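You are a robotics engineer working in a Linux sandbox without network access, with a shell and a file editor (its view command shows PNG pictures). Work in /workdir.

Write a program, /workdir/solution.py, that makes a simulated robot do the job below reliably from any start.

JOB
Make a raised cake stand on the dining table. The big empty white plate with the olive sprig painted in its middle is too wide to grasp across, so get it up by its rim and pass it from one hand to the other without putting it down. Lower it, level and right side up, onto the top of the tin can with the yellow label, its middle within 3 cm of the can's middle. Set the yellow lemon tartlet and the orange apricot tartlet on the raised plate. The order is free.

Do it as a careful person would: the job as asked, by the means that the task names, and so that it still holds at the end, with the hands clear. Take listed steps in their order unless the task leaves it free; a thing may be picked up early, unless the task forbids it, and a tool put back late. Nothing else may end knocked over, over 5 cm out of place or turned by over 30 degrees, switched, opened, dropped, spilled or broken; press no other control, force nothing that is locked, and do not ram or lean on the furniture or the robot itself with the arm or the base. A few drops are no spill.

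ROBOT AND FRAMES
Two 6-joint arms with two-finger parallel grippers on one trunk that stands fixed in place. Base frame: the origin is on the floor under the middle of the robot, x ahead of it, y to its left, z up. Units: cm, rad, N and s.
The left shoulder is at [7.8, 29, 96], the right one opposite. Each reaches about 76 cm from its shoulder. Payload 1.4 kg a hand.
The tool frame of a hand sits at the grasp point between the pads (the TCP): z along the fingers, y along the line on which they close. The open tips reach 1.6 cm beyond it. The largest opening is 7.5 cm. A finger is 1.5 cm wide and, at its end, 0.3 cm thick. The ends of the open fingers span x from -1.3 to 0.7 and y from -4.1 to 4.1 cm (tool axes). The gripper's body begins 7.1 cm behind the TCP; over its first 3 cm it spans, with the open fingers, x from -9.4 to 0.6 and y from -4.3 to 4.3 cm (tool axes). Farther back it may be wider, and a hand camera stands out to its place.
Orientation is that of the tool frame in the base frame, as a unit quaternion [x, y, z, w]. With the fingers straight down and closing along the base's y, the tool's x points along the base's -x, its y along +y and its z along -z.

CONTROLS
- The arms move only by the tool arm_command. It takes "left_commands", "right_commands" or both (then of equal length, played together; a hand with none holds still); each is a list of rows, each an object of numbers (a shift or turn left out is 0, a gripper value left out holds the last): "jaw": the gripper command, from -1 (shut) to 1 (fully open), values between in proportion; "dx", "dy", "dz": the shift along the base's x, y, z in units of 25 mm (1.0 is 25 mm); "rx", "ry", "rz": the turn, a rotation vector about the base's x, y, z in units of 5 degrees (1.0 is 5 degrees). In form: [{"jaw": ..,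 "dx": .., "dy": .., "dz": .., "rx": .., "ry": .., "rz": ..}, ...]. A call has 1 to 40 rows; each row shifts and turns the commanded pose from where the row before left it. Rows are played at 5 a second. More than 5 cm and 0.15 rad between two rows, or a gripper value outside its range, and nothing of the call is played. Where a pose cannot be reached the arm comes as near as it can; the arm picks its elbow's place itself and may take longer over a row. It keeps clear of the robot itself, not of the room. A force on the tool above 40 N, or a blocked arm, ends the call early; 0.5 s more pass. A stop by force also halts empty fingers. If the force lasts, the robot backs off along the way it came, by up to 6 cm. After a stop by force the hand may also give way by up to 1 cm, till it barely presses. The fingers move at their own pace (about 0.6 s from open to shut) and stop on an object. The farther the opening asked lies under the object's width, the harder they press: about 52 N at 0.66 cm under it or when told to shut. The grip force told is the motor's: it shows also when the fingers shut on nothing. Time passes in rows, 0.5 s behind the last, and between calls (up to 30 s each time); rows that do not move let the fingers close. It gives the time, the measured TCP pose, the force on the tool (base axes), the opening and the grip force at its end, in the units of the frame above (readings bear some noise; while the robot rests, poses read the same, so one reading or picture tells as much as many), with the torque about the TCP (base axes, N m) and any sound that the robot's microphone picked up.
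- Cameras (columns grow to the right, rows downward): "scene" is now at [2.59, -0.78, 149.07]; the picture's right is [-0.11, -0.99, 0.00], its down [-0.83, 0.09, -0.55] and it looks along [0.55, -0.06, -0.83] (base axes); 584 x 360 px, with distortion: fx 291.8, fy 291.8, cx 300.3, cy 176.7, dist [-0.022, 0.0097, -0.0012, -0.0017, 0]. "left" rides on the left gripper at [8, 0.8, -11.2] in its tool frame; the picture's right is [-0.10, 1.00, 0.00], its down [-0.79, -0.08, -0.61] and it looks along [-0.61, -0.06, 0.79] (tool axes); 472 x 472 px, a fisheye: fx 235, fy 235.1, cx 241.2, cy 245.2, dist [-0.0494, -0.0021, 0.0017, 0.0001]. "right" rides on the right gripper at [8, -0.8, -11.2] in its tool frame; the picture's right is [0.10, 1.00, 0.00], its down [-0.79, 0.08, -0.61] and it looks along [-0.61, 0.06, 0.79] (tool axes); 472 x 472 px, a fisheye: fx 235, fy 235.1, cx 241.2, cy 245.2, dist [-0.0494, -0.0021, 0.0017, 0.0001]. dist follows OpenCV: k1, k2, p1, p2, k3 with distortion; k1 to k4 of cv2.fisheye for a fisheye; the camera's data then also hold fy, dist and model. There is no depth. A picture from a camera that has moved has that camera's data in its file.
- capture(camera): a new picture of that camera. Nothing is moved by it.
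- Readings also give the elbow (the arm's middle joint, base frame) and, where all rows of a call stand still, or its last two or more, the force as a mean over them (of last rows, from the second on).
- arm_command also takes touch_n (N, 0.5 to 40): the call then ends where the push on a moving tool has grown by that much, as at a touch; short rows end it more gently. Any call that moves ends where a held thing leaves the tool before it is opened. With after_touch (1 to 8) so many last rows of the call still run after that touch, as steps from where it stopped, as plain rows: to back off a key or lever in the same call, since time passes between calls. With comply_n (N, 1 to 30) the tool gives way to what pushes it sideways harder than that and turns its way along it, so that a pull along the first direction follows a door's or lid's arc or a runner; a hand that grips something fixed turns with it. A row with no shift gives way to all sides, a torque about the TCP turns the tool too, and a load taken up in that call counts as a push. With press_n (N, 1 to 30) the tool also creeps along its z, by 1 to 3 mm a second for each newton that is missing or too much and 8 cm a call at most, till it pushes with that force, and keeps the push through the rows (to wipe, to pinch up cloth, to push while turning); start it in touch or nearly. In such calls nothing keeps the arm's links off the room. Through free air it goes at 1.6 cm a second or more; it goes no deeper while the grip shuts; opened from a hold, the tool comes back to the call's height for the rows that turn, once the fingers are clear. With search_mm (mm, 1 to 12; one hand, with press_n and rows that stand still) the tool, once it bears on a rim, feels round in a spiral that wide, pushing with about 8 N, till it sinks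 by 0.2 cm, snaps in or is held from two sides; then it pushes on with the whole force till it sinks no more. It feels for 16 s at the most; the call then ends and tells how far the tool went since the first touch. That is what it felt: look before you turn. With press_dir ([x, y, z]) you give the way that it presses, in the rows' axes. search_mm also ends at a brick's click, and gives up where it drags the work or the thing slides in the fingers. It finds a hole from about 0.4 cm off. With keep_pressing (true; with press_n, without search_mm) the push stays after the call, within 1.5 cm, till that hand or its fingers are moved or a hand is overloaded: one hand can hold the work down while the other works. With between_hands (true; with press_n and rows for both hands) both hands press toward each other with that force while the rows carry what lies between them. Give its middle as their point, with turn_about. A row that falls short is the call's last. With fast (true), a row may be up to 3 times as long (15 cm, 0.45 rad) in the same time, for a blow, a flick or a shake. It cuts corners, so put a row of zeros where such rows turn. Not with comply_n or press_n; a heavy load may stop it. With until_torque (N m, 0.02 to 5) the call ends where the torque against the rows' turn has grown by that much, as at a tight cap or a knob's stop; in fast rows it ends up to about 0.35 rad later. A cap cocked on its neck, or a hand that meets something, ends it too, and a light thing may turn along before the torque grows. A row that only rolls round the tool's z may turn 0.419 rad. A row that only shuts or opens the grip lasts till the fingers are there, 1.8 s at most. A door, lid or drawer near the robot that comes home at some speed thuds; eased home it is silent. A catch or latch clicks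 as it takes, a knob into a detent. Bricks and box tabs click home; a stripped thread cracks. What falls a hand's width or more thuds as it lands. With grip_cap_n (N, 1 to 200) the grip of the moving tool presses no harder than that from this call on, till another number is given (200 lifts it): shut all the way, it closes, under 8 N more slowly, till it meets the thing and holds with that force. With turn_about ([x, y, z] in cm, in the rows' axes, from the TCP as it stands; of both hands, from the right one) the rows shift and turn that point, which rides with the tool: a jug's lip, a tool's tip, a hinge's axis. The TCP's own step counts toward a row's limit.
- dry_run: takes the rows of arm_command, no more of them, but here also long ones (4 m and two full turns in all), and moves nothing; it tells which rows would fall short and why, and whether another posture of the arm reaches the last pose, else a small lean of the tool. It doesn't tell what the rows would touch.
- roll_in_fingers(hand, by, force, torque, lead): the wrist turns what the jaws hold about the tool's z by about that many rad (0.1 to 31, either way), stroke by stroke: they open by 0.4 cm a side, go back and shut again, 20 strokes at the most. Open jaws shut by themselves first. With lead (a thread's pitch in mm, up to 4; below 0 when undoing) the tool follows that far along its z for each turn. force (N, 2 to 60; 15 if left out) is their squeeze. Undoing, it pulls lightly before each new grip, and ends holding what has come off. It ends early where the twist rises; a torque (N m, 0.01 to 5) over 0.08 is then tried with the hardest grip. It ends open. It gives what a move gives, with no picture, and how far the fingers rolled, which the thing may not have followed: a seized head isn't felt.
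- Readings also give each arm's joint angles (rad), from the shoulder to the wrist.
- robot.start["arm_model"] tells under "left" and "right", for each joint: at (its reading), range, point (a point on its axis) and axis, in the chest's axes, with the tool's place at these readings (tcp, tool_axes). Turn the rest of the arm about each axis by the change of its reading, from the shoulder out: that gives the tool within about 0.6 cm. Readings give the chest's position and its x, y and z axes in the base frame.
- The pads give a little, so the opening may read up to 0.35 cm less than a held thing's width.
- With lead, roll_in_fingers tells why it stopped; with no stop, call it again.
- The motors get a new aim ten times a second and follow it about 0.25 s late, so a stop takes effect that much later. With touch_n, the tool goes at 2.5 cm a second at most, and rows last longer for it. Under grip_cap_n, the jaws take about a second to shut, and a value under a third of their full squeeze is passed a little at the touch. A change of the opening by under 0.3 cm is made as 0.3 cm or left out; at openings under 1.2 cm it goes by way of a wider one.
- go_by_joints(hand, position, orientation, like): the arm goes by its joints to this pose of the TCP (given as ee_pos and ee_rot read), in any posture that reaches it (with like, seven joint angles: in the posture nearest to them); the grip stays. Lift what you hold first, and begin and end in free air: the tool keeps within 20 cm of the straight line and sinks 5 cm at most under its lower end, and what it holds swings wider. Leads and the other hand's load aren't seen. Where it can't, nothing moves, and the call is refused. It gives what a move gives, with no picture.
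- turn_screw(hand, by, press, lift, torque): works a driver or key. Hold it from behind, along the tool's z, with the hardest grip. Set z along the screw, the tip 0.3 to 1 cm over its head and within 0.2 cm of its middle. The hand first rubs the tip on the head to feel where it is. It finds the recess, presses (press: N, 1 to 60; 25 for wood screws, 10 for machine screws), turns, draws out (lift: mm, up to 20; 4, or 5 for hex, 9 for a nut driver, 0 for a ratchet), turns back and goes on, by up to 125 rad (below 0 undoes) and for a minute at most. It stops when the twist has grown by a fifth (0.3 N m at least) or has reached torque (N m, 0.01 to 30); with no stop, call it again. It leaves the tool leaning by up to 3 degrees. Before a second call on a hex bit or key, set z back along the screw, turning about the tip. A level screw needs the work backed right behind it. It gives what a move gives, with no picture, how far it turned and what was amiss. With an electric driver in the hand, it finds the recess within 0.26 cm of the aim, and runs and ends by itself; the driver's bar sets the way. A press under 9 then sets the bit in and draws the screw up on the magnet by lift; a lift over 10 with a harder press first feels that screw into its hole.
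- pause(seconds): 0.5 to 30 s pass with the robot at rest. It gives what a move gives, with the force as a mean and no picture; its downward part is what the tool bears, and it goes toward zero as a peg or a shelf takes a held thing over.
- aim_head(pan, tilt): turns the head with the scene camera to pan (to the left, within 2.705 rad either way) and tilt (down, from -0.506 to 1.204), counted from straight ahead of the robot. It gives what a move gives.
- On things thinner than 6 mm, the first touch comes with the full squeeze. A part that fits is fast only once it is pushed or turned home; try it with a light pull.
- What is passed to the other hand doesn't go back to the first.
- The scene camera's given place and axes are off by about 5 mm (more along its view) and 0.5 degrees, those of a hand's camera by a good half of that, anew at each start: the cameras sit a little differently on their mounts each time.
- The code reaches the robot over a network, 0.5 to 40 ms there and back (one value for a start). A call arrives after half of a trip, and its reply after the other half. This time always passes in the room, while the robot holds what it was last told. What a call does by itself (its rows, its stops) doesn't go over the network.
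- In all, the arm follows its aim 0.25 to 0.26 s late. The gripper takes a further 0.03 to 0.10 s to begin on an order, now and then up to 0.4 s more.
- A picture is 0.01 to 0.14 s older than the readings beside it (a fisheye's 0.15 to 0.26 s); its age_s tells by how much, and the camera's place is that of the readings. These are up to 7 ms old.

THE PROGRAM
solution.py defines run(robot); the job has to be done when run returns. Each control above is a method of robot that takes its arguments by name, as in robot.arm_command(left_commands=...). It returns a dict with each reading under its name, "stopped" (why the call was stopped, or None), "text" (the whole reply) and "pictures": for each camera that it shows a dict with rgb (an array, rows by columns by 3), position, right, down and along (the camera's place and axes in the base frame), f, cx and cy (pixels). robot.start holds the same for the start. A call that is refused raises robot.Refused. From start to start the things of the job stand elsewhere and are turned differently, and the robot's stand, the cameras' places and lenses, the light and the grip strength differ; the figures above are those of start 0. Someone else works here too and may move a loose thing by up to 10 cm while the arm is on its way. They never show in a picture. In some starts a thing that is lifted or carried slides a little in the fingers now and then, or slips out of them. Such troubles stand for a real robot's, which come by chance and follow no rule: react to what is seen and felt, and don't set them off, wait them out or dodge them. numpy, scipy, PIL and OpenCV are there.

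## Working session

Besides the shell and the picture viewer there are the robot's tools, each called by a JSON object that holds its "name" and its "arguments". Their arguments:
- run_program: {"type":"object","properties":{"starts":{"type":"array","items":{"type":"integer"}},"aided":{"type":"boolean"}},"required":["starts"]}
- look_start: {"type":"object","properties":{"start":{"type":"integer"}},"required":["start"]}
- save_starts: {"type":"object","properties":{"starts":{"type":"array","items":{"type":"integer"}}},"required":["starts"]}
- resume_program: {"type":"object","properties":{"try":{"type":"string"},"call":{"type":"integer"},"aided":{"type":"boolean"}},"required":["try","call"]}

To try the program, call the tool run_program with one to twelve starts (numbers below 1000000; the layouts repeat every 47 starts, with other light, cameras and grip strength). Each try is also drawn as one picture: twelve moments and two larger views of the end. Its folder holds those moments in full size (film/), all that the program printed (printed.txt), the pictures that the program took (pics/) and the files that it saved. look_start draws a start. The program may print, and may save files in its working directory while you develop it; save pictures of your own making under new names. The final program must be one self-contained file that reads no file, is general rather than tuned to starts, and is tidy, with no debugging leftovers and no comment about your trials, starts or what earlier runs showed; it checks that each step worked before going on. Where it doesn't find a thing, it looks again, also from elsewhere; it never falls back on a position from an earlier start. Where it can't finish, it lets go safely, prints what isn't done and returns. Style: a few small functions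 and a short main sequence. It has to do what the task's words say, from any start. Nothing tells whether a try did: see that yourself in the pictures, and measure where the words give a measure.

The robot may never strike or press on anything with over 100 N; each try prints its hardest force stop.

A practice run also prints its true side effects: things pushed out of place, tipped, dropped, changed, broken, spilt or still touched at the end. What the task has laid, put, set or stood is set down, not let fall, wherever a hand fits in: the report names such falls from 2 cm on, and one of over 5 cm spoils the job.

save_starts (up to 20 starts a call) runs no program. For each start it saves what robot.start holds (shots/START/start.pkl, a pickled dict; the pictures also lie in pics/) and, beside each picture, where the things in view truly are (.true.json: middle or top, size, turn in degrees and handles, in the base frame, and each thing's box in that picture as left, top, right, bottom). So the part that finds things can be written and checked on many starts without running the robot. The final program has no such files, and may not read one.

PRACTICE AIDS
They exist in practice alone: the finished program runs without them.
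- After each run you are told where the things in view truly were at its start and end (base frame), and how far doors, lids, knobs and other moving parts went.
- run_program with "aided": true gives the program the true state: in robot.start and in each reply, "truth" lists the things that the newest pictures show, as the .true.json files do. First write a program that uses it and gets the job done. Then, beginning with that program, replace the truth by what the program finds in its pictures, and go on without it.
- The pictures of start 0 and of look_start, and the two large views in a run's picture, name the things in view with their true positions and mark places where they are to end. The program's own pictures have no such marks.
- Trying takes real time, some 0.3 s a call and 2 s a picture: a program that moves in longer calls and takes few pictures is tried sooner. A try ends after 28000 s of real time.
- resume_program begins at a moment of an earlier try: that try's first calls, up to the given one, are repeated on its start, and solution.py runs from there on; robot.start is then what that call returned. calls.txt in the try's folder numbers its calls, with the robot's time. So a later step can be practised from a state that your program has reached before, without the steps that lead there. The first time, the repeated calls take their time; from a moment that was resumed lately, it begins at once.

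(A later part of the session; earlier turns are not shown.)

```bash
cd /workdir && ls && cat build.sh && cat src/a_base.py && cat src/b_vision.py
```

```text
build.sh
dev
pics
runs
shots
solution.py
src
start0
#!/bin/sh
cd /workdir; cat src/a_base.py src/b_vision.py src/c_arm.py src/d_task.py > solution.py
[ "$1" = final ] || cat dev/hook.py >> solution.py
python3 -c "import ast;ast.parse(open('/workdir/solution.py').read())"
"""Builds a cake stand: plate up by its rim, from hand to hand, onto the can, two tartlets on it.

Units are cm, rad and N, in the robot's base frame.
"""
from collections import namedtuple
from itertools import product

import cv2
import numpy as np
from scipy.ndimage import maximum_filter
from scipy.optimize import least_squares
from scipy.spatial.transform import Rotation

deg = np.radians
UP = np.array([0.0, 0.0, 1.0])
DINING_HEIGHT = 76.0            # first guess of the table's top; the plate's outline gives the real one

# All things are round: rings of (radius, height), counted from the middle of their foot.
SHAPES = {
    "plate": np.array([(7.0, 0.0), (12.42, 1.45), (12.42, 1.8)]),
    "can": np.array([(4.25, 0.0), (4.25, 11.5)]),
    "lemon": np.array([(1.6, 0.0), (2.15, 1.6), (1.65, 2.55), (0.5, 3.15)]),
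    "apricot": np.array([(1.55, 0.0), (2.08, 3.05), (1.6, 3.95), (0.5, 4.55)]),
}
PLATE_WEIGHT, PLATE_FLOOR = 4.5, 0.8
TARTLETS = ("lemon", "apricot")

Seen = namedtuple("Seen", "foot axis quality")


class Trouble(Exception):
    """A step did not work out."""


def unit(v):
    return v / np.linalg.norm(v, axis=-1, keepdims=True)


def bearing(angle):
    return np.array([np.cos(angle), np.sin(angle), 0.0])


def apart(a, b):
    """Horizontal distance."""
    return float(np.hypot(a[0] - b[0], a[1] - b[1]))


def turn(vector):
    return Rotation.from_rotvec(vector).as_matrix()


def tipping(axis):
    """The shortest turn that takes the vertical to this axis."""
    return turn(np.cross(UP, axis) / np.sinc(tilt(axis) / np.pi))


def tilt(axis):
    return float(np.arccos(np.clip(axis[2], -1, 1)))


# ---------------------------------------------------------------- seeing

class View:
    """A picture with its camera, and the colour measures that tell the things from the wood."""

    def __init__(self, picture):
        self.rgb = picture["rgb"].astype(np.float32)
        self.place = np.array(picture["position"], float)
        self.axes = Rotation.from_matrix(np.column_stack([picture[k] for k in ("right", "down", "along")])).as_matrix()
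        self.focal = np.array([picture["f"], picture.get("fy", picture["f"])])
        self.centre = np.array([picture["cx"], picture["cy"]])
        self.dist = picture.get("dist", np.zeros(5))
        self.fisheye = picture.get("model") == "fisheye"
        smooth = cv2.GaussianBlur(self.rgb, (0, 0), 0.7)
        r, g, b = np.moveaxis(np.log(smooth + 12), 2, 0)
        self.yellow, self.red, self.light = 2 * g - r - b, r - g, smooth.max(axis=2)

    def project(self, points):
        x, y, z = np.moveaxis((points - self.place) @ self.axes, -1, 0)
        if self.fisheye:
            off = np.hypot(x, y) + 1e-9
            angle = np.arctan2(off, z)
            gain = angle * np.polyval([*self.dist[::-1], 1], angle ** 2) / off
            u, v = x * gain, y * gain
        else:
            k1, k2, p1, p2, k3 = self.dist
            x, y = x / np.maximum(z, 1), y / np.maximum(z, 1)
            r2 = x * x + y * y
            gain = np.polyval([k3, k2, k1, 1], r2)
            u = x * gain + 2 * p1 * x * y + p2 * (r2 + 2 * x * x)
            v = y * gain + 2 * p2 * x * y + p1 * (r2 + 2 * y * y)
        return np.stack([u, v], -1) * self.focal + self.centre

    def at(self, image, points):
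        """The image's values where these points of the room show."""
        return sample(image, self.project(points))

    def likeness(self, name, near):
        """An image that is about 1 on this kind of thing and 0 or less on what lies around it."""
        if name == "plate":
            white = np.median(self.at(self.rgb, ring_points([(4, 0.4), (7, 0.4), (9, 0.9)]) + near), axis=0)
            return 1 - np.linalg.norm(self.rgb - white, axis=2) / 70
        around = ring_points([(r, 0) for r in ((9, 12, 15) if name == "can" else (4.5, 5.5, 7))]) + near
        lit = self.at(self.light, around) > 0.6 * np.percentile(self.at(self.light, around), 75)
        if name == "can":
            wood = np.percentile(self.at(self.red, around)[lit], 60) if lit.any() else 0.4
            return (wood - self.red) / 0.2
        ground = np.median(self.at(self.yellow, around)[lit]) if lit.any() else 0.0
        return (self.yellow - ground) / 0.3


def sample(image, pixels):
    flat = pixels.reshape(-1, 2).astype(np.float32)
    rows = np.resize(flat, (len(flat) // 1000 + 1, 1000, 2))
    values = cv2.remap(image, rows, None, cv2.INTER_LINEAR, borderMode=cv2.BORDER_CONSTANT)
    return values.reshape(-1, *image.shape[2:])[:len(flat)].reshape(pixels.shape[:-1] + image.shape[2:])


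def ring_points(rings, count=72):
    angle = np.linspace(0, 2 * np.pi, count, endpoint=False)
    return np.vstack([np.column_stack([r * np.cos(angle), r * np.sin(angle), np.full(count, z)]) for r, z in rings])


def outline(view, name, foot, axis, count=120):
    """Evenly spaced points of a thing, in its own frame, that lie on its outline in this view."""
    body = ring_points(SHAPES[name])
    pixels = view.project(body @ tipping(axis).T + foot)
    loop = cv2.convexHull(pixels.astype(np.float32), returnPoints=False)[:, 0]
    loop = np.append(loop, loop[0])
    run = np.append(0, np.cumsum(np.linalg.norm(np.diff(pixels[loop], axis=0), axis=1)))
    steps = np.linspace(0, run[-1], count, endpoint=False)
    return np.column_stack([np.interp(steps, run, c) for c in body[loop].T])


def edges_along(view, image, pixels, outward, reach):
    """For each outline pixel: how far outward the image drops, and whether it clearly does."""
    steps = np.arange(-reach - 2, reach + 2.1, 0.5)
    spots = pixels[:, None] + steps[:, None] * outward[:, None]
    profile = sample(image, spots)
    capped = np.clip(profile, 0, 1)
    drop = capped[:, 1:-7] - capped[:, 7:-1] + 0.1 * np.tanh(profile[:, 2:-6] - profile[:, 6:-2])
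    best = drop.argmax(axis=1)
    rows, window = np.arange(len(pixels))[:, None], best[:, None] + np.arange(8)
    slope = np.maximum(-np.diff(profile, axis=1), 0)[rows, window] ** 2 + 1e-9
    unhidden = sample(view.light, spots)[rows, window].min(axis=1) > 0.3 * np.median(view.light)
    return (slope * (steps[window] + 0.25)).sum(axis=1) / slope.sum(axis=1), (drop.max(axis=1) > 0.3) & unhidden


def fit(view, name, foot, axis=UP, reach=8, standing=False):
    """Fits a thing's outline to the picture. Only the plate may tilt; a standing thing keeps its height."""
    start = np.append(foot, axis[:2] / axis[2])
    free = np.array([1, 1, not standing, name == "plate", name == "plate"], float)
    pose = lambda d: ((start + d * free)[:3], unit(np.append((start + d * free)[3:], 1)))
    change = np.zeros(5)
    for width in (reach, 0.6 * reach, 4, 3, 2):
        body = outline(view, name, *pose(change))
        shown = lambda d: view.project(body @ tipping(pose(d)[1]).T + pose(d)[0])
        pixels = shown(change)
        outward = unit((np.roll(pixels, -1, 0) - np.roll(pixels, 1, 0))[:, ::-1] * [1, -1])
        offset, clear = edges_along(view, view.likeness(name, pose(change)[0]), pixels, outward, width)
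        misses = lambda d: (((shown(d) - pixels) * outward).sum(axis=1) - offset)[clear]
        for scale in (max(width / 4, 0.7), 0.7):
            change = least_squares(lambda d: np.append(misses(d), d * [0.1, 0.1, 0.1, 1, 1]), change,
                                   loss="cauchy", f_scale=scale, x_scale=[1, 1, 1, 0.05, 0.05]).x
    return Seen(*pose(change), np.sum(np.abs(misses(change)) < (1.5 if view.fisheye else 0.9)) / len(body))


def spots_like(view, name, image, centre, span, count=4):
    """The places on a level square round centre where the thing's outline holds most of the image."""
    shape, step = SHAPES[name], 1.5 if name == "plate" else 0.8
    ticks = np.arange(-span, span + 0.1, step)
    feet = centre + np.stack(np.meshgrid(ticks, ticks, [0.0], indexing="ij"), -1)[:, :, 0]
    middle = shape[-1, 1] / 2 * UP
    sight = unit(feet + middle - view.place)[:, :, None]
    across = unit(np.cross(sight, UP))
    angle = np.linspace(0, 2 * np.pi, 12, endpoint=False)[:, None] + 0.1
    ways = np.cos(angle) * across + np.sin(angle) * np.cross(sight, across)
    flat = ways * [1, 1, 0]
    ring = shape[np.argmax(np.linalg.norm(flat, axis=-1)[..., None] * shape[:, 0] + ways[..., 2:] * shape[:, 1], -1)]
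    border = ring[..., :1] * unit(flat) + ring[..., 1:] * UP - middle
    value = lambda offsets: view.at(image, feet[:, :, None] + middle + offsets)
    inside = (value(0.35 * border) + value(0.75 * border)).mean(axis=-1) / 2
    outside = np.sort(value(border + 1.3 * ways), axis=-1)
    score = inside - outside[..., 3 if name in TARTLETS else 0:].mean(axis=-1)
    peaks = score == maximum_filter(score, size=int(2 * shape[:, 0].max() / step) | 1)
    order = np.argsort(-score[peaks])[:count]
    return list(zip(feet[peaks][order], score[peaks][order]))


def paleness(view):
    """About 1 on what is much less red than the wood, 0 on the wood."""
    lit = view.light > 0.8 * np.median(view.light)
    return np.clip((np.percentile(view.red[lit], 60) - view.red) / 0.25, 0, 1) * lit


def find_plate(view, centre, span):
    """The plate with the olive sprig, with its foot near the height of centre."""
    for foot, _ in spots_like(view, "plate", paleness(view), centre, span):
        seen = fit(view, "plate", foot, reach=20 if view.fisheye else 8)
        blue = view.at(view.rgb, ring_points([(r, 0.4) for r in np.arange(0.5, 4, 0.3)]) + seen.foot)[:, 2]
        if seen.quality > 0.4 and abs(seen.foot[2] - centre[2]) < 6 and blue.min() < 0.9 * blue.max():
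            return seen
    return None


def find_can(view, centre, span):
    """The can: a pale upright cylinder with yellow on it."""
    for foot, score in spots_like(view, "can", paleness(view), centre, span, count=6):
        seen = fit(view, "can", foot, reach=16 if view.fisheye else 5, standing=not view.fisheye)
        label = view.at(view.yellow, ring_points([(3.8, z) for z in (2, 4, 6)]) + seen.foot)
        if score > 0.25 and seen.quality > 0.3 and np.percentile(label, 97) > np.median(view.yellow) + 0.4:
            return seen
    return None


def covered(view, name, seen, point):
    """Whether a point shows within a thing's outline."""
    border = view.project(outline(view, name, seen.foot, seen.axis) @ tipping(seen.axis).T + seen.foot)
    return cv2.pointPolygonTest(border.astype(np.float32), tuple(view.project(point)), True) > -1


def find_tartlet(view, name, centre, span, can=None):
    """A tartlet: a small yellow spot. The lemon one is more than twice as yellow as the apricot one."""
    scale = 1.45 if view.fisheye else 1.0
    least, most = (0.33 * scale, np.inf) if name == "lemon" else (0.135 * scale, 0.33 * scale)
    for foot, score in spots_like(view, name, view.yellow, centre, span, count=8):
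        if least < score < most and not (can and covered(view, "can", can, foot + 2 * UP)):
            seen = fit(view, name, foot, reach=12) if view.fisheye else Seen(foot, UP, 1.0)
            if seen.quality > 0.35:
                return seen
    return None


def tartlets_on(view, plate):
    """The feet of the tartlets that stand on the plate, by name."""
    spots = spots_like(view, "apricot", view.yellow, plate.foot + PLATE_FLOOR * UP, 10, count=3)
    spots = [(foot, score) for foot, score in spots if score > 0.12 and apart(foot, plate.foot) < 10]
    names = TARTLETS[1:] if len(spots) == 1 and spots[0][1] < 0.32 else TARTLETS
    return {name: foot for name, (foot, _) in zip(names, spots)}


def find_edge(view, plate):
    """The table's edge nearest the robot: the direction into the table, and how far inside the plate lies."""
    green = np.log(view.rgb[..., 1] + 12)
    along, depth = np.arange(-45, 45.0), np.arange(3, 50, 0.3)
    edges = []
    for angle in deg(np.arange(-70, 70.1, 1.0)):
        inward = bearing(angle)
        points = plate - depth[:, None, None] * inward + along[:, None] * bearing(angle + np.pi / 2)
        shade = view.at(green, points)
        on_wood = (view.at(view.light, points + 1.5 * inward) > 0.85 * np.median(view.light)) & (points[..., 0] > 23)
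        drop = (np.clip(shade[:-4] - shade[4:], -0.3, 0.3) * on_wood[2:-2]).mean(axis=1) - 0.002 * depth[2:-2]
        edges.append((drop.max(), angle, depth[2 + drop.argmax()]))
    return max(edges)[1:]
```

```bash
cd /workdir && cat src/c_arm.py && cat dev/hook.py
```

```text
# ---------------------------------------------------------------- moving

def grip_frame(heading, pitch, roll=0.0):
    """Tool axes with the fingers along heading, pitched down; at roll 0 the camera is underneath."""
    along = np.cos(pitch) * bearing(heading) - np.sin(pitch) * UP
    across = bearing(heading + np.pi / 2)
    return np.column_stack([np.cross(across, along), across, along]) @ turn(roll * UP)


def turn_between(first, second):
    return Rotation.from_matrix(second @ first.T).as_rotvec()


def moved(pose, step):
    return pose[0] + step[:3], turn(step[3:]) @ pose[1]


def eased(count):
    return (1 - np.cos(np.pi * np.arange(1, count + 1) / count)) / 2


def rows_for(step, count):
    """A shift and turn as so many equal rows."""
    row = step / count / np.repeat([2.5, deg(5)], 3)
    return [dict(zip(("dx", "dy", "dz", "rx", "ry", "rz"), map(float, row)))] * count


class Arm:
    """One arm: its geometry, its moves and its camera. A pose is (position, matrix of the tool's axes)."""

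    UPPER, FORE, BEND, WRIST, HAND, OFFSET = 26.4, 25.22, 0.24, 7.4, 16.62, 4.4
    STIFFNESS = np.array([9000, 9000, 9000, 850, 750, 750])     # N cm / rad

    def __init__(self, robot, name, readings):
        self.robot, self.name, self.readings = robot, name, readings
        self.side = 1 if name == "left" else -1
        self.base = np.array(readings["chest position"]) + [6, 30 * self.side, 0]
        self.load = None

    @property
    def pose(self):
        return (np.array(self.readings[f"{self.name}_ee_pos"]),
                Rotation.from_quat(self.readings[f"{self.name}_ee_rot"]).as_matrix())

    @property
    def gap(self):
        return self.readings[f"{self.name}_finger_gap"]

    def joints(self, position, axes):
        """The joint angles of a pose, and by how much the arm could stretch farther."""
        x, z = axes[:, 0], axes[:, 2]
        wrist = position - self.HAND * z - self.OFFSET * x - self.base
        swivel = np.arctan2(wrist[1], wrist[0])
        out = bearing(swivel)
        dip = np.arctan2(z @ out, z[2]) % (2 * np.pi)
        far, high = wrist @ out - self.WRIST * np.sin(dip) - 2, wrist[2] - self.WRIST * np.cos(dip)
        span = np.hypot(far, high)
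        elbow = np.arccos(np.clip((span ** 2 - self.UPPER ** 2 - self.FORE ** 2) / (2 * self.UPPER * self.FORE), -1, 1))
        shoulder = np.arctan2(far, high) - np.arctan2(self.FORE * np.sin(elbow), self.UPPER + self.FORE * np.cos(elbow))
        plain = np.cos(dip) * out - np.sin(dip) * UP
        angles = [swivel, shoulder, elbow, dip - shoulder - elbow - self.BEND,
                  np.arcsin(z @ bearing(swivel + np.pi / 2)), np.arctan2(np.cross(plain, x) @ z, plain @ x)]
        return np.array(angles), self.UPPER + self.FORE - span

    def pose_at(self, angles):
        swivel, shoulder, elbow, nod, yaw, roll = angles
        link = lambda angle: np.sin(angle) * bearing(swivel) + np.cos(angle) * UP
        dip = shoulder + elbow + self.BEND + nod
        wrist = (self.base + 2 * bearing(swivel) + self.UPPER * link(shoulder)
                 + self.FORE * link(shoulder + elbow) + self.WRIST * link(dip))
        z = np.cos(yaw) * link(dip) + np.sin(yaw) * bearing(swivel + np.pi / 2)
        x = turn(roll * z) @ link(dip + np.pi / 2)
        return wrist + self.HAND * z + self.OFFSET * x, np.column_stack([x, np.cross(z, x), z])

    def ease(self, *poses):
        """The least distance, in rad, from the arm's limits over these poses; below 0 is out of reach."""
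        margins = []
        for pose in poses:
            (_, shoulder, elbow, nod, yaw, roll), stretch = self.joints(*pose)
            margins += [2 - shoulder, 2.7 - elbow, 1.48 - abs(nod), 2 * (1.4 - abs(yaw)), 2 - abs(roll), stretch / 10]
        return min(margins)

    def sag(self, pose, middle):
        """The shift and turn by which the soft joints give under a plate whose middle (tool axes) is this."""
        angles = self.joints(*pose)[0]
        position, axes = self.pose_at(angles)
        nudged = [self.pose_at(angles + 1e-3 * joint) for joint in np.eye(6)]
        levers = np.array([(position - place + (axes - turned) @ middle)[2] for place, turned in nudged]) / 1e-3
        place, turned = self.pose_at(angles + PLATE_WEIGHT * levers / self.STIFFNESS)
        return np.append(place - position, turn_between(axes, turned))

    def command(self, rows, **options):
        for first in range(0, len(rows), 40):
            reply = self.robot.arm_command(**{f"{self.name}_commands": rows[first:first + 40]}, **options)
            self.readings.update(reply)
            if reply["stopped"]:
                raise Trouble(f"the {self.name} arm {reply['stopped']}")

    def follow(self, poses, gap=None, **options):
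        rows, (position, axes) = [], self.pose
        jaw = {} if gap is None else {"jaw": gap / 3.75 - 1}
        for goal, goal_axes in poses:
            step = np.append(goal - position, turn_between(axes, goal_axes))
            count = int(max(np.linalg.norm(step[:3]) / 4, np.linalg.norm(step[3:]) / 0.14)) + 1
            rows += [{**row, **jaw} for row in rows_for(step, count)]
            position, axes = goal, goal_axes
        self.command(rows + [{}], **options)

    def line(self, goal, goal_axes=None, speed=10, **options):
        """A straight move that starts and ends softly."""
        position, axes = self.pose
        twist = np.zeros(3) if goal_axes is None else turn_between(axes, goal_axes)
        count = int(5 * (np.linalg.norm(goal - position) + 25 * np.linalg.norm(twist)) / speed) + 2
        self.follow([(position + s * (goal - position), turn(s * twist) @ axes) for s in eased(count)], **options)

    def shift(self, offset, **options):
        self.line(self.pose[0] + offset, **options)

    def settle(self, goal, goal_axes, **options):
        """A straight move, and another one for what the soft joints left over."""
        self.line(goal, goal_axes, **options)
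        if np.linalg.norm(goal - self.pose[0]) > 0.25:
            self.line(goal, goal_axes, **options)

    def swing(self, goal, goal_axes, **options):
        """A long move through free air, joint by joint."""
        start, end = self.joints(*self.pose)[0], self.joints(goal, goal_axes)[0]
        count = int(np.abs(end - start).max() / 0.09) + 3
        self.follow([self.pose_at(start + s * (end - start)) for s in eased(count)], **options)

    def park(self):
        """Out of the head camera's way."""
        place = self.base + [16, 19 * self.side, 6]
        if np.linalg.norm(place - self.pose[0]) > 3:
            self.swing(place, grip_frame(deg(30) * self.side, deg(80)))

    def shut(self, force=200):
        self.command([{"jaw": -1}] * (5 if force > 8 else 12), grip_cap_n=force)

    def open(self, gap):
        """Opens the fingers little by little."""
        self.command([{"jaw": float(width) / 3.75 - 1} for width in np.linspace(self.gap, gap, 7)[1:]] + [{}])
        self.load = None

    def look(self):
        return View(self.robot.capture(camera=self.name)["pictures"][self.name])


# ======== dev hook
import sys as _sys, pickle as _pickle, traceback as _tb
np.set_printoptions(precision=1, suppress=True, linewidth=200)
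_LOG=open('log.txt','w'); _SHOTS=[]; _T={}
def _log(*a): print(*a,file=_LOG,flush=True)
def _who():
    f=_sys._getframe(2); out=[]
    while f:
        if type(f.f_locals.get('self')).__name__=='Job' and f.f_code.co_name not in('look','<lambda>','held_plate'): out.append(f'{f.f_code.co_name}:{f.f_lineno}')
        f=f.f_back
    return '<'.join(out[:2])
def _hpr(R):
    z=R[:,2]; h=np.arctan2(z[1],z[0]); p=-np.arcsin(z[2]); F=grip_frame(h,p)
    return np.degrees([h,p,np.arctan2(R[:,0]@F[:,1],R[:,0]@F[:,0])]).round().astype(int)
class _Spy:
    def __init__(s,r): s._r=r; s.start=r.start; s.Refused=r.Refused; s.n=0; s.last=r.start
    def __getattr__(s,name):
        def f(**k):
            r=getattr(s._r,name)(**k); s.n+=1
            tr=''
            for t in r.get('truth') or []:
                if 'centre' in t and t['name'][:3] in('din','lem','apr','can'):
                    new=(tuple(t['centre']),t.get('tilt')); key=t['name'][:3]
                    if _T.get(key)!=new and name=='capture': tr+=f" [{key} {np.array(t['centre'])-[0,0,dict(din=.9,lem=1.6,apr=2.3,can=5.75)[key]]} {t.get('tilt')}]"; _T[key]=new
            if name=='capture':
                _SHOTS.append(dict(tag=f'#{s.n} '+_who(),cam=k['camera'],pic=r['pictures'][k['camera']],truth=r.get('truth'),state={a:b for a,b in s.last.items() if a not in('pictures','text','truth')}))
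                _log(f"#{s.n} {_who()} PIC{len(_SHOTS)-1} {k['camera']}{tr}")
            elif name=='arm_command':
                s.last=r; h='left' if 'left_commands' in k else 'right'
                _log(f"#{s.n} {_who()} t{r['clock']:.0f} {h[0]} {np.array(r[h+'_ee_pos'])} {_hpr(Rotation.from_quat(r[h+'_ee_rot']).as_matrix())} F{np.array(r[h+'_wrist_force']).round().astype(int)} g{r[h+'_finger_gap']} {r[h+'_grip_force']:.0f}N {r['stopped'] or ''}"+(' SOUND '+r['text'][r['text'].find('sound'):][:80] if 'sound' in r['text'] else ''))
            return r
        return f
_fit=fit
def fit(view,name,*a,**k):
    s=_fit(view,name,*a,**k); _log(f'      fit {name} {s.foot} ax{np.degrees(s.axis[:2])} q{s.quality:.2f}')
    if _SHOTS: _SHOTS[-1].setdefault('fits',[]).append((name,tuple(s),a,k))
    return s
_ton=tartlets_on
def tartlets_on(view,plate):
    r=_ton(view,plate); _log('      on plate',list(r),[round(float(x[1]),2) for x in spots_like(view,"apricot",view.yellow,plate.foot+PLATE_FLOOR*UP,10,count=3)]); return r
_Trouble=Trouble.__init__
def _ti(s,*a): _log('!!!! TROUBLE',*a); Exception.__init__(s,*a)
Trouble.__init__=_ti
_run=run
def run(robot):
    try: _run(_Spy(robot))
    except Trouble as e: print('uncaught',e)
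    finally: _pickle.dump(_SHOTS,open('shots.pkl','wb'))

def print(*a,_p=print,**k):
    if k or not str(a[0]).startswith('Trying'): _p(*a,**k)
```

```bash
cd /workdir && cat src/d_task.py
```

```text
# ---------------------------------------------------------------- planning

LEVEL_PITCH = deg(12)           # fingers that hold the rim at this pitch hold the plate level
RIM_GRIP = (9.7, 1.0)           # where they hold it: distance from its middle, height over its foot
SCOOP = dict(pitch=deg(23), roll=deg(87))   # only the lower finger's tip is near the table
GRIP_HEIGHT = {"lemon": 2.1, "apricot": 2.9}
SOFT_GRIP = 2.5                 # N; far too little to dent a tartlet
CAN_HEIGHT = SHAPES["can"][-1, 1]
CARRY_HEIGHT = CAN_HEIGHT + 5
STATION = (52, 0)               # both hands reach a plate that is held over this place


def rim_pose(arm, plate, heading, distance=RIM_GRIP[0], height=RIM_GRIP[1], pitch=LEVEL_PITCH, roll=deg(90)):
    """The hand at the plate's rim, one finger over the other."""
    lean = tipping(plate.axis)
    return (plate.foot + lean @ (height * UP - distance * bearing(heading)),
            lean @ grip_frame(heading, pitch, -arm.side * roll))


def backed(pose, distance):
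    """A pose farther back along the fingers."""
    return pose[0] - distance * pose[1][:, 2], pose[1]


def over(pose, height):
    """A pose on the slanted way down to a tartlet."""
    return pose[0] + height * (UP - 0.3 * unit(pose[1][:, 2] * [1, 1, 0])), pose[1]


def level_at(foot):
    return Seen(foot, UP, 1.0)


def direction(start, goal):
    return np.arctan2(goal[1] - start[1], goal[0] - start[0])


def holding_heading(arm, foot):
    """The heading at which the arm holds a level plate there, and can let go of it, most easily."""
    def merit(heading):
        grip = rim_pose(arm, level_at(foot), heading)
        return arm.ease(grip, backed(grip, 7))
    return max(direction(arm.base, foot) - arm.side * deg(np.arange(-10, 60, 2.5)), key=merit)


def scooping_heading(arm, plate, inward, inside):
    """The heading for getting under the rim, and whether the fingertip has the table under it there."""
    on_top = lambda heading: inside - 11.2 * np.cos(heading - inward) > 1

    def merit(heading):
        ease = arm.ease(*[rim_pose(arm, plate, heading, distance, 2.3, **SCOOP) for distance in (15.5, 10)],
                        *[rim_pose(arm, plate, heading, height=height) for height in (5, 12)])
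        return min(ease, 0.25) + 0.01 * ease + 0.12 * on_top(heading)
    heading = max(direction(arm.base, plate.foot) + deg(np.arange(-20, 70, 2.5)), key=merit)
    return heading, on_top(heading)


def clearance(pose, gap, things):
    """The least room between the hand, taken as a set of balls, and the things (name: foot)."""
    balls = [(-4.4, 0, -12.5, 3.3), (-4.4, 0, -17, 4), (8.9, 0, -12.4, 2), (4, 0, -12, 1.2)]
    for side in (1, -1):
        balls += [(-2, 2 * side, -8.5, 2.8), (-7, 2 * side, -8.5, 2.8)]
        balls += [(x, side * (gap / 2 + y), z, r) for x, y, z, r in (
            (-0.3, 0.3, 0.8, 0.9), (-0.5, 0.7, -2, 1.3), (-3.5, 0.7, -2.5, 1.3),
            (-1, 1.2, -5.5, 1.9), (-4.4, 1.2, -5.5, 1.9), (-7.6, 1.2, -6.5, 1.9))]
    balls = np.array(balls)
    middles, room = pose[0] + balls[:, :3] @ pose[1].T, np.inf
    for name, foot in things.items():
        beside = np.linalg.norm((middles - foot)[:, :2], axis=1) - SHAPES[name][:, 0].max()
        above = middles[:, 2] - foot[2] - SHAPES[name][-1, 1]
        room = min(room, (np.hypot(np.maximum(beside, 0), np.maximum(above, 0)) - balls[:, 3]).min())
    return room


def tartlet_axes(arm, name, foot, things):
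    """How the hand is turned so that it reaches a tartlet and keeps clear of the things near it."""
    straight = direction(arm.base, foot)

    def merit(angles):
        grip = foot + GRIP_HEIGHT[name] * UP, grip_frame(*angles)
        room = min(clearance(over(grip, height), 7.5, things) for height in (0, 5))
        return (min(room, 3) + 10 * min(arm.ease(grip, over(grip, 10)), 0.15)
                - 0.3 * abs(angles[0] - straight) - 2 * abs(angles[1] - deg(46)))
    pitches = deg(np.arange(38 if name == "lemon" else 32, 49, 2))
    return grip_frame(*max(product(straight + deg(np.arange(-60, 61, 6)), pitches), key=merit))


def free_place(plate, axes, others):
    """A place on the plate's flat floor, counted from its foot, where the fingers clear the other tartlet."""
    heading = direction(np.zeros(3), axes[:, 2])
    places = [3.9 * bearing(heading + deg(angle)) for angle in (105, -105, 125, -125, 80, -80, 150, -150, 180, 0)]

    def merit(place):
        room = clearance((plate.foot + place + 3.2 * UP, axes), 5.8, others)
        return min([room, 0.7] + [apart(plate.foot + place, foot) - 5 for foot in others.values()])
    return max(places, key=merit) + PLATE_FLOOR * UP


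# ---------------------------------------------------------------- the job

class Job:
    """The steps. Each does nothing if it is not needed, and raises Trouble if it does not work out."""

    def __init__(self, robot):
        self.robot, readings = robot, dict(robot.start)
        self.left, self.right = Arm(robot, "left", readings), Arm(robot, "right", readings)
        self.table, self.pan = DINING_HEIGHT, None
        self.can = None             # foot of the can, as last seen
        self.rest = None            # where the plate lay
        self.plate_grip = None      # the plate in the axes of the hand that holds it
        self.tartlet_grip = None    # the hand's height over the held tartlet's foot, and its axes
        self.passed = False
        self.tries = dict.fromkeys(TARTLETS, 0)

    # -- looking

    def look(self, pan=0.0):
        if pan != self.pan:
            self.robot.aim_head(pan=pan, tilt=0.95)
            self.pan = pan
        return View(self.robot.capture(camera="scene")["pictures"]["scene"])

    def search(self, finder, what):
        """Looks ahead and, if that shows nothing, to both sides."""
        for pan in (0.0, -0.4, 0.4):
            view = self.look(pan)
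            seen = finder(view)
            if seen:
                return seen, view
        raise Trouble(f"the {what} is not to be seen")

    def above(self, place, height=0.0):
        return np.array([place[0], place[1], self.table + height])

    def spot_can(self, view):
        can = find_can(view, self.above((60, 0)), 38)
        if can:
            self.can = can.foot
        return can

    def raised_plate(self, view):
        """The plate, if it lies on the can."""
        plate = self.can is not None and find_plate(view, self.can + CAN_HEIGHT * UP, 6)
        on_can = plate and abs(plate.foot[2] - self.can[2] - CAN_HEIGHT) < 2.5 and tilt(plate.axis) < deg(5)
        return plate if on_can else None

    def held_plate(self, arm, view=None):
        """The plate as the head camera sees it in this hand."""
        position, axes = arm.pose
        foot = position + axes @ self.plate_grip.foot
        plate = fit(view or self.look(), "plate", foot, axes @ self.plate_grip.axis, reach=12)
        if arm.gap < 0.1 or plate.quality < 0.35 or np.linalg.norm(plate.foot - foot) > 5:
            raise Trouble(f"the plate is not to be seen in the {arm.name} hand")
        self.note_grip(arm, plate)
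        return plate

    def note_grip(self, arm, plate):
        position, axes = arm.pose
        arm.load = "plate"
        self.plate_grip = Seen((plate.foot - position) @ axes, plate.axis @ axes, plate.quality)

    @staticmethod
    def plate_from(arm, near):
        """The plate as this hand's camera sees it, which makes up for the errors of the arm's readings."""
        view = arm.look()
        plate = fit(view, "plate", near.foot, near.axis, reach=24)
        if plate.quality < 0.35 or apart(plate.foot, near.foot) > 4:
            raise Trouble(f"the plate is not where the {arm.name} hand expects it")
        return plate

    # -- the plate

    def carry(self, arm, foot):
        """Brings the held plate, level, to this place."""
        heading, plate = holding_heading(arm, foot), self.held_plate(arm)
        for _ in range(3):
            if tilt(plate.axis) < deg(1.7) and np.linalg.norm(plate.foot - foot) < 0.9:
                break
            (position, axes), middle = arm.pose, self.plate_grip.foot
            spin = turn((heading - direction(position, plate.foot)) * UP) @ tipping(plate.axis).T
            goal = foot + spin @ (position - plate.foot), spin @ axes
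            arm.line(*moved(goal, arm.sag(arm.pose, middle) - arm.sag(goal, middle)), speed=9)
            plate = self.held_plate(arm)
        return plate

    def pinch(self, arm, plate):
        arm.shut()
        if arm.gap < 0.1:
            raise Trouble(f"the {arm.name} hand missed the rim")
        self.note_grip(arm, plate)

    def scoop(self, arm, seen, heading, on_top):
        """Slides the lower finger along the table under the rim."""
        arm.swing(*rim_pose(arm, seen, heading, 19, 12, **SCOOP), gap=3.0)
        plate = self.plate_from(arm, seen)
        for distance, height in ((16.5, 5), (15, 3)):
            arm.settle(*rim_pose(arm, plate, heading, distance, height, **SCOOP))
            plate = self.plate_from(arm, plate)
        goal = rim_pose(arm, plate, heading, height=2.5, **SCOOP)[0]
        if on_top:
            press = dict(press_n=2, press_dir=[0, 0, -1])
            arm.settle(*rim_pose(arm, plate, heading, 12.1, 2.8, **SCOOP), speed=4)
            arm.command([{}] * 4, **press)
            arm.shift((goal - arm.pose[0]) * [1, 1, 0], speed=2.5, **press)
        else:
            arm.settle(*rim_pose(arm, plate, heading, 13, 2.5, **SCOOP), speed=4)
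            arm.line(goal, speed=2.5)
        return self.plate_from(arm, plate)

    def take_rim(self, arm, seen):
        """Takes the rim of a plate that is off the table."""
        heading, plate = holding_heading(arm, seen.foot), seen
        arm.swing(*rim_pose(arm, plate, heading, 20, 12), gap=5.5)
        for distance, height in ((16, 8), (16, 6)):
            plate = self.plate_from(arm, plate)
            arm.settle(*rim_pose(arm, plate, heading, distance, height))
        grip = rim_pose(arm, self.plate_from(arm, plate), heading)
        arm.settle(*backed(grip, 6), speed=5)
        arm.settle(*grip, speed=4)
        self.pinch(arm, seen)

    def lift_plate(self):
        arm = self.right
        if "plate" in (self.left.load, self.right.load) or self.passed and self.raised_plate(self.look()):
            return
        seen, view = self.search(lambda view: find_plate(view, self.above((55, -10)), 50), "plate")
        self.table, self.rest, self.passed = seen.foot[2], seen.foot, False
        self.spot_can(view)
        heading, on_top = scooping_heading(arm, seen, *find_edge(view, seen.foot))
        plate = self.scoop(arm, seen, heading, on_top)
        self.pinch(arm, plate)
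        lifted = rim_pose(arm, plate, heading, height=8)
        arm.line(*moved(lifted, -arm.sag(lifted, self.plate_grip.foot)), speed=6)
        self.note_grip(arm, level_at(arm.pose[0] + RIM_GRIP[0] * bearing(heading) - 2 * UP))
        self.carry(arm, self.above(self.rest, CARRY_HEIGHT))

    def hand_over(self):
        giver, taker = self.right, self.left
        if giver.load != "plate":
            return
        if taker.load != "plate":
            self.take_rim(taker, self.carry(giver, self.above(STATION, CARRY_HEIGHT)))
        plate = self.held_plate(taker)
        sags = [arm.sag(arm.pose, (plate.foot - arm.pose[0]) @ arm.pose[1]) for arm in (taker, giver)]
        reply = self.robot.arm_command(left_commands=rows_for(-sags[0], 10), right_commands=rows_for(sags[1], 10))
        taker.readings.update(reply)
        self.held_plate(taker)
        self.withdraw(giver)
        self.passed = True

    def can_is_below(self, arm, plate):
        """Whether the hand's camera sees the can under the middle of the level plate that it holds."""
        position, axes = arm.pose
        lean = axes @ grip_frame(0, LEVEL_PITCH, -arm.side * deg(90)).T
        foot = position + lean @ [RIM_GRIP[0], 0, self.table - plate.foot[2] - RIM_GRIP[1]]
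        can = fit(arm.look(), "can", foot, lean @ UP, reach=20)
        return can.quality > 0.4 and apart(can.foot, foot) < 2.5

    def set_down(self, arm, foot):
        """Lowers the held plate till its foot is there, lets the support take its weight and lets go."""
        plate = self.carry(arm, foot + 2 * UP)
        arm.shift(foot - plate.foot, speed=2)
        arm.command(rows_for(arm.sag(arm.pose, self.plate_grip.foot), 12))
        self.withdraw(arm)

    def set_on_can(self):
        arm = self.left
        if arm.load != "plate":
            return
        for _ in range(4):
            before = self.can
            if before is not None and self.can_is_below(arm, self.carry(arm, self.above(before, CARRY_HEIGHT))):
                break
            self.carry(arm, self.above((48, 27), CARRY_HEIGHT))
            self.search(self.spot_can, "can")
            if before is not None and apart(before, self.can) < 1.2:
                self.carry(arm, self.above(self.can, CARRY_HEIGHT))
                break
        else:
            raise Trouble("the can does not stay in one place")
        self.set_down(arm, self.above(self.can, CAN_HEIGHT))

    # -- the tartlets

    def spot_tartlet(self, name):
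        """Where a tartlet stands on the table, and what stands around it."""
        view, arm = self.look(), self.left
        can = self.spot_can(view)
        found = {each: find_tartlet(view, each, self.above((58, 8)), 36, can) for each in TARTLETS}
        seen = found[name] if self.tries[name] != 3 else None
        for x, y, heading in ((50, 24, -35), (42, 8, 0), (45, 30, 10)):
            if not seen:
                arm.swing(self.above((x, y), 23), grip_frame(deg(heading), deg(50)), gap=7.5)
                seen = find_tartlet(arm.look(), name, self.above((x, y)) + 10 * bearing(deg(heading)), 24)
        if not seen:
            raise Trouble(f"the {name} tartlet is not to be seen")
        things = {each: thing.foot for each, thing in found.items() if thing and each != name}
        return seen.foot, things if self.can is None else {**things, "can": self.can}

    def pick_tartlet(self, name):
        arm = self.left
        self.tries[name] += 1
        foot, things = self.spot_tartlet(name)
        axes = tartlet_axes(arm, name, foot, things)
        grip = foot + GRIP_HEIGHT[name] * UP, axes
        arm.swing(*over(grip, 18), gap=7.5)
        for height in (11, 5):
            arm.settle(*over(grip, height))
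            seen = find_tartlet(arm.look(), name, foot, 6)
            if not seen or apart(seen.foot, foot) > 4.5:
                raise Trouble(f"the {name} tartlet is not where it was")
            foot = seen.foot
            grip = foot + GRIP_HEIGHT[name] * UP, axes
        arm.settle(*grip, speed=5)
        arm.shut(SOFT_GRIP)
        if not 3 < arm.gap < 5.2:
            raise Trouble(f"the fingers missed the {name} tartlet")
        arm.load, self.tartlet_grip = name, (arm.pose[0][2] - foot[2], axes)
        arm.line(*over(grip, 17), speed=8)

    def place_tartlet(self):
        arm, station = self.left, self.above(STATION, CARRY_HEIGHT)
        heading, (height, axes) = direction(arm.base, station), self.tartlet_grip
        axes = turn((heading - direction(np.zeros(3), axes[:, 2])) * UP) @ axes
        arm.line(station + 10 * UP - 22 * bearing(heading - 0.4), axes, speed=14)
        plate = self.carry(self.right, station)
        place = free_place(plate, axes, tartlets_on(self.look(), plate)) + (height - 0.2) * UP
        for lift in (7, 3):
            arm.settle(*over((plate.foot + place, axes), lift))
            plate = self.plate_from(arm, plate)
        arm.settle(plate.foot + place, axes, speed=3)
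        self.withdraw(arm)

    def serve(self, name):
        """Sets a tartlet on the plate that the right hand holds."""
        while self.right.load == "plate" and self.left.load != "plate":
            if not self.left.load:
                view = self.look()
                if name in tartlets_on(view, self.held_plate(self.right, view)) or self.tries[name] >= 5:
                    return
                self.carry(self.right, self.above(self.rest, CARRY_HEIGHT))
                self.pick_tartlet(name)
            self.place_tartlet()

    # -- clearing up

    def withdraw(self, arm):
        """Opens the hand, takes it away from whatever it was at and parks it."""
        position, axes = arm.pose
        if position[0] > arm.base[0] + 20 or arm.side * position[1] < 40:
            steep = axes[2, 2] < -0.47
            arm.open(max(arm.gap, 5.8 if steep else 5))
            if not steep:
                arm.line(*backed(arm.pose, 8), speed=5)
            rise = max(self.table + CARRY_HEIGHT + 10 - arm.pose[0][2], 0)
            arm.line(*over(arm.pose, rise), speed=8)
        arm.load = None
        arm.park()

    def clear_hands(self):
        """Takes away each hand that holds nothing, or no longer does."""
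        for arm in (self.left, self.right):
            if not arm.load or arm.gap < (0.1 if arm.load == "plate" else 3):
                self.withdraw(arm)

    def shortcomings(self):
        view = self.look()
        plate = self.raised_plate(view)
        if not plate:
            return ["the plate is not on the can"]
        faults = [f"the {name} tartlet is not on the plate" for name in TARTLETS if name not in tartlets_on(view, plate)]
        return faults + ["the plate is off the can's middle"] * (apart(plate.foot, self.can) > 2.5)


def run(robot):
    job = Job(robot)
    job.left.park()
    job.right.park()
    for _ in range(12):
        try:
            job.clear_hands()
            job.lift_plate()
            for name in TARTLETS:
                job.serve(name)
            job.hand_over()
            job.set_on_can()
            faults = job.shortcomings()
            if "the plate is not on the can" not in faults:
                break
        except Trouble as trouble:
            faults = [str(trouble)]
            print("Trying again:", trouble)
    print("Not done: " + "; ".join(faults) if faults else "Done.")
```

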